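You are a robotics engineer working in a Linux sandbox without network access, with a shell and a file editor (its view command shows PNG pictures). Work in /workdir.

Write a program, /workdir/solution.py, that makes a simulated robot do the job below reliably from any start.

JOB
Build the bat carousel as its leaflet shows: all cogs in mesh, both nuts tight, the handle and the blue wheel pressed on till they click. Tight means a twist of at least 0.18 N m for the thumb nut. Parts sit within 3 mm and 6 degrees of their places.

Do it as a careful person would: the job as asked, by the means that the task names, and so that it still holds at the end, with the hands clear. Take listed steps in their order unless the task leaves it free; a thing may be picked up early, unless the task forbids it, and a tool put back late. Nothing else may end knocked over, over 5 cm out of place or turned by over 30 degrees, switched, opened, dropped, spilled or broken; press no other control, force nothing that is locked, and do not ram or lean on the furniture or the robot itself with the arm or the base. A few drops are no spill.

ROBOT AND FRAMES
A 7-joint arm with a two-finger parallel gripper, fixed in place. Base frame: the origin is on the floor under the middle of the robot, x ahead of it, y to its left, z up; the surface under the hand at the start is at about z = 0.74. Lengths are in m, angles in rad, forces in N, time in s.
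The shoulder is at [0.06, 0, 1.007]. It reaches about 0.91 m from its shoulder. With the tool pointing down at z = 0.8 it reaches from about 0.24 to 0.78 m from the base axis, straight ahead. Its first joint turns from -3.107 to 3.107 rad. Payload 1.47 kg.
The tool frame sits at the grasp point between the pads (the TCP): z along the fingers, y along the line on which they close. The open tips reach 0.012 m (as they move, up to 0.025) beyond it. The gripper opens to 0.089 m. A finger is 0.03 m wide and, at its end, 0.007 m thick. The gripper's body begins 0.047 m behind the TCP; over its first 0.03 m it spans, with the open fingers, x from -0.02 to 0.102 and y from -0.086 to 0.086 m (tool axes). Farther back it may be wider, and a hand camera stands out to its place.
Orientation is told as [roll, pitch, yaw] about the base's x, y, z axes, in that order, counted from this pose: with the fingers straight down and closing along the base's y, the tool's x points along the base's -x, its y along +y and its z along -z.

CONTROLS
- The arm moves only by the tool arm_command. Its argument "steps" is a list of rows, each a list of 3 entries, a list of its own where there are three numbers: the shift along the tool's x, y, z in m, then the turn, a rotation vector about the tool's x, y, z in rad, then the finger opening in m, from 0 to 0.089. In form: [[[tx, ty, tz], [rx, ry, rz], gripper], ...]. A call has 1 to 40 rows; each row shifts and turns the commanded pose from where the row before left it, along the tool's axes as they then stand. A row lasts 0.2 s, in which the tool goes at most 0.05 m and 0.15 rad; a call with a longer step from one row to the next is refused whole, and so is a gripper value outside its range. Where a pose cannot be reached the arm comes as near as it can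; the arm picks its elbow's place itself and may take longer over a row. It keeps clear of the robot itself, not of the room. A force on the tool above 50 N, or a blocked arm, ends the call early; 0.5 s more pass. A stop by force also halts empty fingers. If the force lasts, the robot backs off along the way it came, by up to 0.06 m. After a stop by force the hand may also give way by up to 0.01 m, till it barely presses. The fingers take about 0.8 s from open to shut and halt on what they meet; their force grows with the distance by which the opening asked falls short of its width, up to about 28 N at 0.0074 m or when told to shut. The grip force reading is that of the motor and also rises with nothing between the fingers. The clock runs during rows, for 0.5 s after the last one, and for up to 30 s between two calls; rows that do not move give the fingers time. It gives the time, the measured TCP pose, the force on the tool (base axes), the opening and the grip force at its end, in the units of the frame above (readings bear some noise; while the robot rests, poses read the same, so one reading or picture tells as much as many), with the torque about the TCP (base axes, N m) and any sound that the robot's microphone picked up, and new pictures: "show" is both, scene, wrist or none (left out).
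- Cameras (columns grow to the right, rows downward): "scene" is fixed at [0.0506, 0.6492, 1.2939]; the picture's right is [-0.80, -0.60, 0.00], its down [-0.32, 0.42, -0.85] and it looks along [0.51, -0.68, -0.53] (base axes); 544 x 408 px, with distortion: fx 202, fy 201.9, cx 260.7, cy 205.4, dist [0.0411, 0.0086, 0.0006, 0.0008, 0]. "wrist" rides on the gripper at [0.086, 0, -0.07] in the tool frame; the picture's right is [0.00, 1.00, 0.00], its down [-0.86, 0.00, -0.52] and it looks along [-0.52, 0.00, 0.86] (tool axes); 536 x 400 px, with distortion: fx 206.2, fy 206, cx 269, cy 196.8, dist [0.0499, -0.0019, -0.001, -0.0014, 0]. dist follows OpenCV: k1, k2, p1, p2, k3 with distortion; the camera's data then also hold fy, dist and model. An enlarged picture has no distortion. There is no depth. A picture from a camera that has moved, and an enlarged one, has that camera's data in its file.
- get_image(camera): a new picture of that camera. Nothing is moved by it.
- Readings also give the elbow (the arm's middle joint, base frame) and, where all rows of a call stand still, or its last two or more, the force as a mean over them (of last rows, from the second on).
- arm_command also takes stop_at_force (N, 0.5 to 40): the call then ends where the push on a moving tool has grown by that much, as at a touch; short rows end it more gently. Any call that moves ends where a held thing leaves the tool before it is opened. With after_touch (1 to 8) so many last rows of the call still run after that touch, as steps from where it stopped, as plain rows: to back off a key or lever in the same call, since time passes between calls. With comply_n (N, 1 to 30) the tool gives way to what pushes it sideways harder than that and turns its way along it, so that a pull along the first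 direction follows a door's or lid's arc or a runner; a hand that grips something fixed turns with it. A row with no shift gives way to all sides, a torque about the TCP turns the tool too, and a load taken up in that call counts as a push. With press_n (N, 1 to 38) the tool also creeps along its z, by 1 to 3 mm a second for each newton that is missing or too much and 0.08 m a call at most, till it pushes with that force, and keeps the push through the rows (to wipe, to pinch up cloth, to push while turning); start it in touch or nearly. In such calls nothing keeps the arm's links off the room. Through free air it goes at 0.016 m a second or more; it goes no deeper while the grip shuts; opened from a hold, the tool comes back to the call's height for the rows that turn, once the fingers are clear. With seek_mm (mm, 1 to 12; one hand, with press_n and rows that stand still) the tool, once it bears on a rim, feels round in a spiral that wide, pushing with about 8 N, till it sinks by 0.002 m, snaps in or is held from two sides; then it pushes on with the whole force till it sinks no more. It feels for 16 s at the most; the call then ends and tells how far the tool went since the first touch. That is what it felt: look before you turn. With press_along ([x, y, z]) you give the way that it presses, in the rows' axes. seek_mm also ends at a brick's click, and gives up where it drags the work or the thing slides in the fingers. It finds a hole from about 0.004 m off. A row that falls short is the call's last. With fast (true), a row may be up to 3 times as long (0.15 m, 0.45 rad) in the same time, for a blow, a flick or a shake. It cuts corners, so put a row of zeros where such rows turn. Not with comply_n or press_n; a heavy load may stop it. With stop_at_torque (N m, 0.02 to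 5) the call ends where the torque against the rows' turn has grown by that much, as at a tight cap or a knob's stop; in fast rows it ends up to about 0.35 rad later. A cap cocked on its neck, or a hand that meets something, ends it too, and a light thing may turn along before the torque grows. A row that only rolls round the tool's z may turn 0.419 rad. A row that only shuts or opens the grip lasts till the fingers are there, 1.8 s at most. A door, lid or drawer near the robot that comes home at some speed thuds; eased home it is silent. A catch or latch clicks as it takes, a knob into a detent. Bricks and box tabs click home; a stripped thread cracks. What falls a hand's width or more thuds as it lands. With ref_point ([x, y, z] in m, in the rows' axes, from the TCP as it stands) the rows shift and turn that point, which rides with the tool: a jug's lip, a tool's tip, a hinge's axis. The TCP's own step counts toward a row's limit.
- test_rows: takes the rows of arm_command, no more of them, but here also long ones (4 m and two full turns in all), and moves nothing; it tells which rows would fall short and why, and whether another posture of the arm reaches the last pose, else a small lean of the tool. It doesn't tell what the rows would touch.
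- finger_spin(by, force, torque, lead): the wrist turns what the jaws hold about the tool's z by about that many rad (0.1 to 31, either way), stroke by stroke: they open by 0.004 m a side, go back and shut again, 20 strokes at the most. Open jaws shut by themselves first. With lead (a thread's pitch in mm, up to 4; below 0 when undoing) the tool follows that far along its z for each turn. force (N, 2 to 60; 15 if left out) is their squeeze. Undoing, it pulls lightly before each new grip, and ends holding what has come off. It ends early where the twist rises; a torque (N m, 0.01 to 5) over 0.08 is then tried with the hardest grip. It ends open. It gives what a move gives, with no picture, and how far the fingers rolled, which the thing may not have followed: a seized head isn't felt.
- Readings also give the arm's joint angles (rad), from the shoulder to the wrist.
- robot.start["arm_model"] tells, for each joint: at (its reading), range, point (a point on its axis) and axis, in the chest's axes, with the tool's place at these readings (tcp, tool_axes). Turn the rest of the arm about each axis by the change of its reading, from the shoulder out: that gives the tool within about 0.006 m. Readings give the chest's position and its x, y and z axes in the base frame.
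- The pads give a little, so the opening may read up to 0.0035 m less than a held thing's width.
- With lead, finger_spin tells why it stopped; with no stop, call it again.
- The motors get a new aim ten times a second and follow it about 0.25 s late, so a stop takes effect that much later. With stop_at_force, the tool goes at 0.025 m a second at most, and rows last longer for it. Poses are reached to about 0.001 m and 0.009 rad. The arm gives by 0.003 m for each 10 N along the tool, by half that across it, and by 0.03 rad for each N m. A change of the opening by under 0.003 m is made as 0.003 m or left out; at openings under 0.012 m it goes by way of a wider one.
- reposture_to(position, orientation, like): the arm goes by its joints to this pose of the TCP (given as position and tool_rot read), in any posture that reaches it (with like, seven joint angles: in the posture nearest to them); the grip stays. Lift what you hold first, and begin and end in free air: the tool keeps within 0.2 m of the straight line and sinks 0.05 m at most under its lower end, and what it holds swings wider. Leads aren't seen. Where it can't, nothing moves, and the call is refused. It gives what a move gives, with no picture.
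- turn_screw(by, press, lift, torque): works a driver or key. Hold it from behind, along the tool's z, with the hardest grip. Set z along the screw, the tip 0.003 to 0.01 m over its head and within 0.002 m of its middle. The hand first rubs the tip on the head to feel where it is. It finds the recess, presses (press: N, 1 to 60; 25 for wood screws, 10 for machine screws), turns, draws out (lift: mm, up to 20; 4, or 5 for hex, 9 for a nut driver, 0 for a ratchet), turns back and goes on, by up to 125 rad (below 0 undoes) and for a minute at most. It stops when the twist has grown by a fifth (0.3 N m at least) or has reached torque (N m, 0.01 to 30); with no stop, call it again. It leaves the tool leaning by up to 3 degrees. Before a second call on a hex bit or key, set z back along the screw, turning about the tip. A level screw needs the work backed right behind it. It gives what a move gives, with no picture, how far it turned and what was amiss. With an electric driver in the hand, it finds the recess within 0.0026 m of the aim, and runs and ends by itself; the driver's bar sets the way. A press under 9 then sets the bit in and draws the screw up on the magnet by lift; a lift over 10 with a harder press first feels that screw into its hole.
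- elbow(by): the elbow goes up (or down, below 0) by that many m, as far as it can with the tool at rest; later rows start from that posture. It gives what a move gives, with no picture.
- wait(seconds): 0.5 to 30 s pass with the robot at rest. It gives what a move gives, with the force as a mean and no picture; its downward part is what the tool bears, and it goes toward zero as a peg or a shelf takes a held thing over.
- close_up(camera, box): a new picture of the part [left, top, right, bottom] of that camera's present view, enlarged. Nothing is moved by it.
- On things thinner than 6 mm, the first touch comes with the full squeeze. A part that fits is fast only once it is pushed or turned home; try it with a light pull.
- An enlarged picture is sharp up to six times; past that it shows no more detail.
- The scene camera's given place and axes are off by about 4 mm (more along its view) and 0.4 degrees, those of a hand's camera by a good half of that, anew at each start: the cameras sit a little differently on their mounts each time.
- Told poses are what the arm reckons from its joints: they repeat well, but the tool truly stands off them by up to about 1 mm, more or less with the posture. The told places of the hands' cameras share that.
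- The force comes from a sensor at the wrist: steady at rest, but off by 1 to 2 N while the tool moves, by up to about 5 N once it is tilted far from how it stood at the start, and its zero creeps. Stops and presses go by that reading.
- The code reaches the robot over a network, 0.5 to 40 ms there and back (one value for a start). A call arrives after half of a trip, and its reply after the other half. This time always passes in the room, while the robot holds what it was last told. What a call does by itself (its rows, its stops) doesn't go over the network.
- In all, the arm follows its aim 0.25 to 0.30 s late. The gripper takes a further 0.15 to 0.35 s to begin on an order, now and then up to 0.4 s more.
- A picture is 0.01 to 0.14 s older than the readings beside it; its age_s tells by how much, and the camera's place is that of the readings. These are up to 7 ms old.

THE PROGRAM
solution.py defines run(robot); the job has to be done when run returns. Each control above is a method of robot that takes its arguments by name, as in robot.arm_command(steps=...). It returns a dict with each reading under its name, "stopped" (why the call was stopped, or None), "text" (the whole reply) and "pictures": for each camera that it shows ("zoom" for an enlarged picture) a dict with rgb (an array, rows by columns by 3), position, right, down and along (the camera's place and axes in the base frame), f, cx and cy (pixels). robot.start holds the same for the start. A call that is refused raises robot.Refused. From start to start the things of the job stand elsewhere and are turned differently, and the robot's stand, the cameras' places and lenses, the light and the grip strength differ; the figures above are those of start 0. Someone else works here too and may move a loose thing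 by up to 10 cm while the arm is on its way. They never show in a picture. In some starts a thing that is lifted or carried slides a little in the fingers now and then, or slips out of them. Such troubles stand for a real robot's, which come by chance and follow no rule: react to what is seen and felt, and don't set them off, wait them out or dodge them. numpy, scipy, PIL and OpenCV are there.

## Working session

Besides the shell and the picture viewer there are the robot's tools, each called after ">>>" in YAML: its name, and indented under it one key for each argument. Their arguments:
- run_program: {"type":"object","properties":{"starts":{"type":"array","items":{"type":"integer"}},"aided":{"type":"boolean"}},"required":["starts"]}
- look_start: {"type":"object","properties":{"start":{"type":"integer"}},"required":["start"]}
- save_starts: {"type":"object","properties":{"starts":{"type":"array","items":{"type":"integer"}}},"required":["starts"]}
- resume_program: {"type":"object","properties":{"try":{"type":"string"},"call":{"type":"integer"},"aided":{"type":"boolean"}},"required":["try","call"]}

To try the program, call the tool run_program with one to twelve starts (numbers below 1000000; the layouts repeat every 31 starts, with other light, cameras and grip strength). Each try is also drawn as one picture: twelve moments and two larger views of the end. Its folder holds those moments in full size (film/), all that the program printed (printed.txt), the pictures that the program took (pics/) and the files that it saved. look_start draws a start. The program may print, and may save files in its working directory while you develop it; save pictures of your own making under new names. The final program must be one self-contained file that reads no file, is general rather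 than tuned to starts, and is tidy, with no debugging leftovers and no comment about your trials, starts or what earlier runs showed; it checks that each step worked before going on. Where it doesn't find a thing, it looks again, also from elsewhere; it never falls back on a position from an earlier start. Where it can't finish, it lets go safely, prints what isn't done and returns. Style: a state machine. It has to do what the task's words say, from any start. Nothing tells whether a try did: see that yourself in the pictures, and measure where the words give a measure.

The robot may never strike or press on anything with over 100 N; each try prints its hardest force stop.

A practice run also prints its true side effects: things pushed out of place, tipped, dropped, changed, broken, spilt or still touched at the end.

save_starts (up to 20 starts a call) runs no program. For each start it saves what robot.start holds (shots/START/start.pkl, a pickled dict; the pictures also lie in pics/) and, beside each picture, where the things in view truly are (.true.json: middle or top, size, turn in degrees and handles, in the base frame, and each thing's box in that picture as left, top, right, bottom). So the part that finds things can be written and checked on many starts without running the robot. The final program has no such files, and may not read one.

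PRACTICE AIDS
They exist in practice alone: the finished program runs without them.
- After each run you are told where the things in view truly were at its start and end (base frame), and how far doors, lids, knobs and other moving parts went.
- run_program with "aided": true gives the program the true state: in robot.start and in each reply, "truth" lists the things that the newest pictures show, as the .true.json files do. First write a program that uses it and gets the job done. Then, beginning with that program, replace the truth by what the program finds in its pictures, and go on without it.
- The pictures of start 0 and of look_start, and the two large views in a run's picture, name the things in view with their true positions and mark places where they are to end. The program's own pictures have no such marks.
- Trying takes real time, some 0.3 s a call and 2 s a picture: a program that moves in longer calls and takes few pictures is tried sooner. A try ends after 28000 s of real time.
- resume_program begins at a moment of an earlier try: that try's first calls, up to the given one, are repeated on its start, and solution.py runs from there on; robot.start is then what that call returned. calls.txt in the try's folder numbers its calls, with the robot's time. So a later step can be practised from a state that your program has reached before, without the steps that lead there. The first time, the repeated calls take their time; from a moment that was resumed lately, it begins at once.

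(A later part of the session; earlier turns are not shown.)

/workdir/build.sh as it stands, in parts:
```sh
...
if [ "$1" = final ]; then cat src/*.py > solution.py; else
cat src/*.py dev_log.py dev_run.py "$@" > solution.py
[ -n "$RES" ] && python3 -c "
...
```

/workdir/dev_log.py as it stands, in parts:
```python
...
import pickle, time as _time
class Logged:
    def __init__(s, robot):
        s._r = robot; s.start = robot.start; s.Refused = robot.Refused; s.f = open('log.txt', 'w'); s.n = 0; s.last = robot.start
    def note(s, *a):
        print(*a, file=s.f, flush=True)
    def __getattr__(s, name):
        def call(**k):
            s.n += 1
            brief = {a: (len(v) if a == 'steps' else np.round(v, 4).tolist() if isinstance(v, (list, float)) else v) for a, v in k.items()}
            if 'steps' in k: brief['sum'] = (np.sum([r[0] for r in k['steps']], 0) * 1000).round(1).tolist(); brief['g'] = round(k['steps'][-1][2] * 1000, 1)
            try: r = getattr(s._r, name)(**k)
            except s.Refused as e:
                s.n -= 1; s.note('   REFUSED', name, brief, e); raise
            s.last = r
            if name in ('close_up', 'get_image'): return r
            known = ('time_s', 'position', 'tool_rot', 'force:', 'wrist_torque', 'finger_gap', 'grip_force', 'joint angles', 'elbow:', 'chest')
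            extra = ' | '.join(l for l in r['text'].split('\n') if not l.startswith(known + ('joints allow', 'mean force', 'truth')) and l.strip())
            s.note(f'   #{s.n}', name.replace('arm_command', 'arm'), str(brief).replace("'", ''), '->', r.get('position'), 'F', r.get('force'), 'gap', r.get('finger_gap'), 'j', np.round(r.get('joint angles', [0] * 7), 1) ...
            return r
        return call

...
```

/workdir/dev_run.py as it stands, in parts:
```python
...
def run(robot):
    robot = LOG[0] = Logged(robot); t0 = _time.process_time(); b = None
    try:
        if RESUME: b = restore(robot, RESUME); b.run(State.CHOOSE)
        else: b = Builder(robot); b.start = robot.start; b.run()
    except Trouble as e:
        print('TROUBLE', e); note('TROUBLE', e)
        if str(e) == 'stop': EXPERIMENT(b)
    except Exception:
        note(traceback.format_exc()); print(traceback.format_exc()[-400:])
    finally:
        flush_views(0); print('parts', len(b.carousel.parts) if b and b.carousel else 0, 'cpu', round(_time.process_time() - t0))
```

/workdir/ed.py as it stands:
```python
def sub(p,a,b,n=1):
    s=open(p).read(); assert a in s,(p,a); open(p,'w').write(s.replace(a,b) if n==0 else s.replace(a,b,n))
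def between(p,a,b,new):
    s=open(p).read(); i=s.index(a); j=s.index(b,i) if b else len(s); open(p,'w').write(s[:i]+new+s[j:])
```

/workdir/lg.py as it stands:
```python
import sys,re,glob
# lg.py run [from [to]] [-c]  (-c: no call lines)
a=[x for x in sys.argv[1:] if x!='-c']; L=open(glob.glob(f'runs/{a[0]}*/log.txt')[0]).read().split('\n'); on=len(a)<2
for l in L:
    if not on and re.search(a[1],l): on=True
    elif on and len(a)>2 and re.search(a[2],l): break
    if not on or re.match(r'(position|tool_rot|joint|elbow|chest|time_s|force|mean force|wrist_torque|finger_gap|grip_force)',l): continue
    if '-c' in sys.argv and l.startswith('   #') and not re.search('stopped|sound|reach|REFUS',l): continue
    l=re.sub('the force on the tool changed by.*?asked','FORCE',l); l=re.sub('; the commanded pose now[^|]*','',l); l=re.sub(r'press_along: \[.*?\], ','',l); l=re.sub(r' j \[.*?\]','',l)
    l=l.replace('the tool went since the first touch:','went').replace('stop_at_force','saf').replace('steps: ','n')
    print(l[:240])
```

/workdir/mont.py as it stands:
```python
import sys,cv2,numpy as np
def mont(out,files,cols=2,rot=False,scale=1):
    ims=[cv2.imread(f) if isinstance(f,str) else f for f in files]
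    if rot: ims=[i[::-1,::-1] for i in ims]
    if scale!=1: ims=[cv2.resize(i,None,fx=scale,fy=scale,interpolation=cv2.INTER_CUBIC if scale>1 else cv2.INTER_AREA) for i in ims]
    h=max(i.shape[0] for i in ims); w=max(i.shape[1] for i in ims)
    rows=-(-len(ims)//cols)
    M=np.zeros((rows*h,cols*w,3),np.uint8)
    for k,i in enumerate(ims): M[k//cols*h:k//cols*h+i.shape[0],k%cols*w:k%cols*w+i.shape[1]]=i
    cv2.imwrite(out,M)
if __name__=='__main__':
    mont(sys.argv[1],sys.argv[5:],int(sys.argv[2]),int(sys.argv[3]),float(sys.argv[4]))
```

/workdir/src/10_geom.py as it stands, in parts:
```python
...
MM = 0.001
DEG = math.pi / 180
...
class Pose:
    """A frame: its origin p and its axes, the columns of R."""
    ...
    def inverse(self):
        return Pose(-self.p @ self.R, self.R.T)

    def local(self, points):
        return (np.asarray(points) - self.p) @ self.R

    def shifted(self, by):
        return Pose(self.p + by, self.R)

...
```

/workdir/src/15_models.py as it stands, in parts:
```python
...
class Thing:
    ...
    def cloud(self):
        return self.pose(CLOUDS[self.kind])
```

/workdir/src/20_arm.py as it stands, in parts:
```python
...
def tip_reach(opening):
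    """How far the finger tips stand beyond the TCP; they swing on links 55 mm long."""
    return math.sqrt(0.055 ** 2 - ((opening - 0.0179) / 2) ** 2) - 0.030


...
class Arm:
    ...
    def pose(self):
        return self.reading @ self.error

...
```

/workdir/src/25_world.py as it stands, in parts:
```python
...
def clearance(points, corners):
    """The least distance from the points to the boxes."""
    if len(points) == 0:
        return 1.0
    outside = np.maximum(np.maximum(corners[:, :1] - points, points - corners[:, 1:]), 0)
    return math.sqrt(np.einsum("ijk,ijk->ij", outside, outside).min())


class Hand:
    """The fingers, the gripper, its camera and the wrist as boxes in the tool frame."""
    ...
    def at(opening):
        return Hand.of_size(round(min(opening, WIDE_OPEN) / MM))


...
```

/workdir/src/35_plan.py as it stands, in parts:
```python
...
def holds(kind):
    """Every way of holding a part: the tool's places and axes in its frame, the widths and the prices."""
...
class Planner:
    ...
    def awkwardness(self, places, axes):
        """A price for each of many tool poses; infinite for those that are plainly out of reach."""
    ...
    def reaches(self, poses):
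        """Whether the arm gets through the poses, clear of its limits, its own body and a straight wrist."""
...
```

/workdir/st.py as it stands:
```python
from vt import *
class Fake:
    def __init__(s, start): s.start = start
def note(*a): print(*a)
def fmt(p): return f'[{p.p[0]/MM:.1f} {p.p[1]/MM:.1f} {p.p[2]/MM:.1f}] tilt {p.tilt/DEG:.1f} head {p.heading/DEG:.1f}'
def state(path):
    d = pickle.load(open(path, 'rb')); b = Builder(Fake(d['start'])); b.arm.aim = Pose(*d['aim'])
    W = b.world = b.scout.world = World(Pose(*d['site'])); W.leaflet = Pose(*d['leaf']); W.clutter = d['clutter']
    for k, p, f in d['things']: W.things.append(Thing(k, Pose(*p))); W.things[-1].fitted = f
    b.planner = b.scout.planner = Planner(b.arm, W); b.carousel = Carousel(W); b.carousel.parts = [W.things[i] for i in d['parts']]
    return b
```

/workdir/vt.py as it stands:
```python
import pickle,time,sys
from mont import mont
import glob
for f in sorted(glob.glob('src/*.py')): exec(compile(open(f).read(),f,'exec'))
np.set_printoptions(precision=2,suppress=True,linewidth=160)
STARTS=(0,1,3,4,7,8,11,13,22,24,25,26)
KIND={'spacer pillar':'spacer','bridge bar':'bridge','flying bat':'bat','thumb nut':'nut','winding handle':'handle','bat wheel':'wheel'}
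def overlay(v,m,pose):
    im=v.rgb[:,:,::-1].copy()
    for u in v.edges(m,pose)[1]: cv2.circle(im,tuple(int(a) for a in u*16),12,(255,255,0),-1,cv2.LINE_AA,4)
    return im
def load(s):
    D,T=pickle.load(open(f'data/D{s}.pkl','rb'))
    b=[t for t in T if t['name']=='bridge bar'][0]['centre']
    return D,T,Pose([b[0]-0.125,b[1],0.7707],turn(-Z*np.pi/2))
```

>>> resume_program:
  try: "019_start0"
  call: 291
  aided: true

```text
start 0: the program did not end by itself; ended at 31266 s after 17831 calls; force stops 0; side effects: bc handle is still touched; picture: runs/020_start0/film.png
truly, at the start (base frame, m): orange cog middle [0.683, 0.315, 0.776], turned 32.0 degrees; white cog middle [0.381, 0.181, 0.751], turned -121.0 degrees; green cog middle [0.497, 0.354, 0.751], turned -109.0 degrees; purple cog middle [0.74, -0.011, 0.779], turned 132.0 degrees; spacer pillar middle [0.738, 0.233, 0.761], turned -136.0 degrees; spacer pillar middle [0.714, 0.046, 0.761], turned 85.0 degrees; bridge bar middle [0.668, -0.03, 0.763], turned -90.0 degrees; flying bat middle [0.693, -0.19, 0.772], turned -90.0 degrees; flying bat middle [0.693, -0.322, 0.772], turned -90.0 degrees; thumb nut middle [0.483, -0.342, 0.756], turned -102.0 degrees; thumb nut middle [0.46, -0.215, 0.751], turned 88.0 degrees; winding handle middle [0.751, -0.173, 0.757], turned 3.0 degrees; bat wheel middle [0.564, -0.258, 0.768], turned -70.0 degrees; carousel plinth middle [0.543, -0.03, 0.782], turned -90.0 degrees; bat carousel board middle [0.618, -0.03, 0.75], turned -90.0 degrees
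truly, at the end (base frame, m): orange cog middle [0.543, 0.028, 0.802], turned 22.0 degrees; white cog middle [0.544, -0.011, 0.783], turned 180.0 degrees; green cog middle [0.544, -0.048, 0.783], turned -141.0 degrees; purple cog middle [0.544, -0.087, 0.802], turned 134.0 degrees; spacer pillar middle [0.544, 0.075, 0.783], turned 164.0 degrees; bridge bar middle [0.544, -0.029, 0.8], turned -90.0 degrees; thumb nut middle [0.543, 0.075, 0.811], turned 163.0 degrees; winding handle middle [0.534, 0.211, 0.762], turned -60.0 degrees; bat wheel middle [0.565, -0.257, 0.768], turned -70.0 degrees; carousel plinth middle [0.544, -0.03, 0.782], turned -90.0 degrees; bat carousel board middle [0.619, -0.029, 0.75], turned -90.0 degrees; bat carousel leaflet middle [0.898, -0.032, 0.873], turned -90.0 degrees
```

```bash
cd /workdir && df -h . | tail -1 && du -sh runs/020_start0 && python3 lg.py 020 -c | head -60 | cut -c1-200
```

```text
/dev/vda        252G  4.8G   77G   6% /
1.9G	runs/020_start0
== choose (call 291) handle direct=False w38 open52 cost 2.60 lean 6->0 tip [10.25  0.5  10.  ] cpu 4.3
== pick handle (after call 291)
  shown handle [129.6 214.8 -12.5] tilt 90.1 head -80.7 0.80/198 pic 293
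grip change [-0.01  0.33  0.06] [-0.28  0.42 -0.23]
  shown handle [129.8 214.5 37.2] tilt 89.7 head -80.8 0.75/182 pic 298
== set_down handle (after call 298)
grip change [-0.01 -0.04  0.06] [-0.16 -0.28 -0.16]
  shown handle [-229.4 3.3 13.5] tilt 90.3 head 179.7 0.77/182 pic 301
   #303 arm {n7, saf: 2, sum: [-0.0, 0.1, 7.0], g: 26.3} -> [0.5388, 0.2099, 0.7824] F [-1.4, -0.9, -0.8] gap 0.0376 stopped in row 5: FORCE
== find handle (after call 306)
  shown handle [-228.9 5.3 -12.6] tilt 89.6 head -173.1 0.69/418 pic 310
== choose (call 310) handle direct=False w14 open28 cost 2.27 lean 7->0 tip [-10.    6.5   7. ] cpu 0.2
== pick handle (after call 310)
  shown handle [-229.2 5.1 -12.6] tilt 89.6 head -173.0 0.84/181 pic 312
grip change [ 0.11 -0.05  0.  ] [-0.79  0.16  0.04]
  shown handle [-229.3 5.4 36.8] tilt 90.1 head -173.0 0.83/169 pic 317
== set_down handle (after call 317)
grip change [-0.01  0.03 -0.01] [ 0.01 -0.07 -0.12]
  shown handle [-238.2 8.5 12.4] tilt 90.2 head -150.5 0.82/183 pic 319
   #321 arm {n7, saf: 2, sum: [0.0, 0.1, 7.0], g: 1.9} -> [0.5514, 0.1966, 0.7771] F [-1.3, -0.4, -0.6] gap 0.0139 stopped in row 6: FORCE
== find handle (after call 324)
  shown handle [-239.1 7.5 -12.1] tilt 90.4 head -143.4 0.70/403 pic 328
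== choose (call 328) handle direct=False w14 open28 cost 2.23 lean 7->0 tip [-10.    6.5   7. ] cpu 0.2
== pick handle (after call 328)
  shown handle [-239.1 7.4 -12.1] tilt 90.3 head -143.4 0.82/152 pic 330
grip change [0.49 0.24 0.01] [0.93 0.4  0.48]
  shown handle [-238.3 7.0 38.2] tilt 91.2 head -143.4 0.74/92 pic 335
== set_down handle (after call 335)
grip change [-0.03  0.01  0.  ] [-0.12 -0.15  0.02]
  shown handle [-238.7 7.6 12.1] tilt 89.8 head -150.6 0.78/92 pic 337
   #339 arm {n7, saf: 2, sum: [0.0, -0.1, 7.0], g: 1.9} -> [0.551, 0.198, 0.7777] F [-1.5, -0.8, -0.1] gap 0.0139 stopped in row 5: FORCE
== find handle (after call 342)
  shown handle [-240.5 7.8 -12.2] tilt 90.4 head -141.7 0.72/402 pic 346
== choose (call 346) handle direct=False w14 open28 cost 2.23 lean 7->0 tip [-10.    6.5   7. ] cpu 0.2
== pick handle (after call 346)
  shown handle [-240.4 7.2 -12.2] tilt 90.3 head -141.7 0.82/149 pic 348
grip change [0.27 0.39 0.01] [-0.38  0.34 -0.33]
  shown handle [-239.7 7.0 37.4] tilt 89.9 head -141.1 0.70/94 pic 353
== set_down handle (after call 353)
grip change [-0.01  0.06 -0.  ] [0.55 0.02 0.59]
  shown handle [-238.4 7.9 12.6] tilt 90.4 head -151.0 0.76/92 pic 355
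   #357 arm {n7, saf: 2, sum: [0.0, -0.0, 6.9], g: 1.9} -> [0.5513, 0.1976, 0.777] F [-1.4, -0.7, -0.3] gap 0.0139 stopped in row 5: FORCE
== find handle (after call 360)
  shown handle [-239.5 8.3 -12.7] tilt 90.5 head -142.9 0.69/403 pic 364
== choose (call 364) handle direct=False w14 open28 cost 2.24 lean 6->0 tip [-10.   5.   7.] cpu 0.2
== pick handle (after call 364)
  shown handle [-239.7 8.0 -12.7] tilt 90.4 head -142.9 0.81/150 pic 366
grip change [0.22 0.77 0.  ] [ 0.    0.35 -0.75]
  shown handle [-238.7 7.2 37.6] tilt 90.4 head -141.8 0.75/94 pic 371
== set_down handle (after call 371)
grip change [ 0.01  0.02 -0.  ] [-0.17  0.37 -0.12]
  shown handle [-238.9 8.4 11.7] tilt 89.6 head -149.4 0.73/94 pic 373
   #375 arm {n7, saf: 2, sum: [0.1, -0.0, 6.9], g: 1.9} -> [0.5506, 0.1976, 0.7772] F [-1.3, -0.7, -0.3] gap 0.0139 stopped in row 6: FORCE
== find handle (after call 378)
  shown handle [-239.8 7.5 -12.4] tilt 90.3 head -142.9 0.71/402 pic 382
== choose (call 382) handle direct=False w14 open28 cost 2.23 lean 7->0 tip [-10.    6.5   7. ] cpu 0.2
== pick handle (after call 382)
  shown handle [-239.9 7.2 -12.4] tilt 90.2 head -142.7 0.82/148 pic 384
grip change [-0.02  0.34 -0.01] [0.33 0.21 0.6 ]
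  shown handle [-239.0 7.2 38.3] tilt 91.0 head -143.0 0.74/92 pic 389Traceback (most recent call last):
  File "/workdir/lg.py", line 11, in <module>
    print(l[:240])
    ~~~~~^^^^^^^^^
BrokenPipeError: [Errno 32] Broken pipe
```

```bash
cd /workdir
cd runs/020_start0 && ls | grep -v "^ov_\|^state_" ; find . -name 'ov_*.jpg' | sort | awk -F'[_.]' '$3+0>330' | xargs rm -f; find . -name 'state_*.pkl' | awk -F'[_.]' '$3+0>330' | xargs rm -f; head -400 log.txt > l && mv l log.txt; du -sh . pics; cd ../..
python3 - <<'EOF'
from ed import *
sub('dev_log.py','''            s.n += 1
''','''            s.n += 1; s.count += 1
            if s.count > MAX_CALLS: raise SystemExit('dev call cap')
''')
sub('dev_log.py','s.n = 0;','s.n = s.count = 0;')
sub('dev_log.py','class Logged:','MAX_CALLS = 800\nclass Logged:')
sub('dev_run.py','    except Exception:','    except (Exception, SystemExit):')
EOF
python3 - <<'EOF'
from st import *
import collections
b=state('runs/020_start0/state_0310.pkl'); W=b.world
t=[t for t in W.things if t.kind=='handle'][0]; print(fmt(W.site.inverse()@t.pose),(W.site.inverse()@t.pose).R.T.round(2).tolist())
off,ax,w,c=holds('handle'); P=b.planner; cloud=W.cloud(without=t)
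aw=P.awkwardness(t.pose(off),t.pose.R@ax); leans=np.arccos(-ax[:,2,2])/DEG
ok=np.isfinite(aw)&(leans<56)&(w>0.03); C=collections.Counter()
for i in np.flatnonzero(ok):
    h=Pose(off[i],ax[i]); tool=t.pose@h; hd=Hand.at(w[i]+0.0064); pts=tool(hd.points); cl=clearance(W.site.local(pts),W.SLABS)
    if cl>0: print(round(leans[i]),round(180-tool.tilt/DEG),'camera up' if tool.R[2,0]>0 else 'down',(h([0,0,tip_reach(w[i])])/MM).round(1),round(cl/MM,1),round(c[i],2),P.reaches([tool,tool.shifted(Z*.055)]))
EOF
```

```text
calls.txt
film
film.png
log.txt
pics
printed.txt
solution.py
1.6G	.
[-228.9 5.3 -12.6] tilt 89.6 head -173.1 [[-0.99, -0.0, -0.12], [0.12, -0.01, -0.99], [-0.0, -1.0, 0.01]]
45 45 down [10.2 -6.7  2.6] 0.6 3.49 True
53 38 down [10.2 -5.7  1.8] 1.2 3.42 True
53 38 camera up [10.2 -5.7  1.8] 1.2 3.42 True
45 45 camera up [10.2 -6.7  2.6] 0.6 3.49 True
38 52 camera up [10.2 -7.6  3.5] 0.0 3.49 True
```

```bash
cd /workdir && rm -rf runs/020_start0/pics/* ; python3 mont.py v/a.png 4 0 0.6 runs/020_start0/ov_0293.jpg runs/020_start0/ov_0298.jpg runs/020_start0/ov_0308.jpg runs/020_start0/ov_0310.jpg; ls runs/020_start0 | head -20
```

```text
calls.txt
film
film.png
log.txt
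ov_0293.jpg
ov_0298.jpg
ov_0301.jpg
ov_0306.jpg
ov_0308.jpg
ov_0310.jpg
ov_0312.jpg
ov_0317.jpg
ov_0319.jpg
ov_0324.jpg
ov_0326.jpg
ov_0328.jpg
ov_0330.jpg
pics
printed.txt
solution.py
```

```bash
cd /workdir && grep -n "MAX_CALLS" dev_log.py && du -sh runs/020_start0 && ls v/a.png
```

```text
5:MAX_CALLS = 800
14:            if s.count > MAX_CALLS: raise SystemExit('dev call cap')
5.4M	runs/020_start0
v/a.png
```

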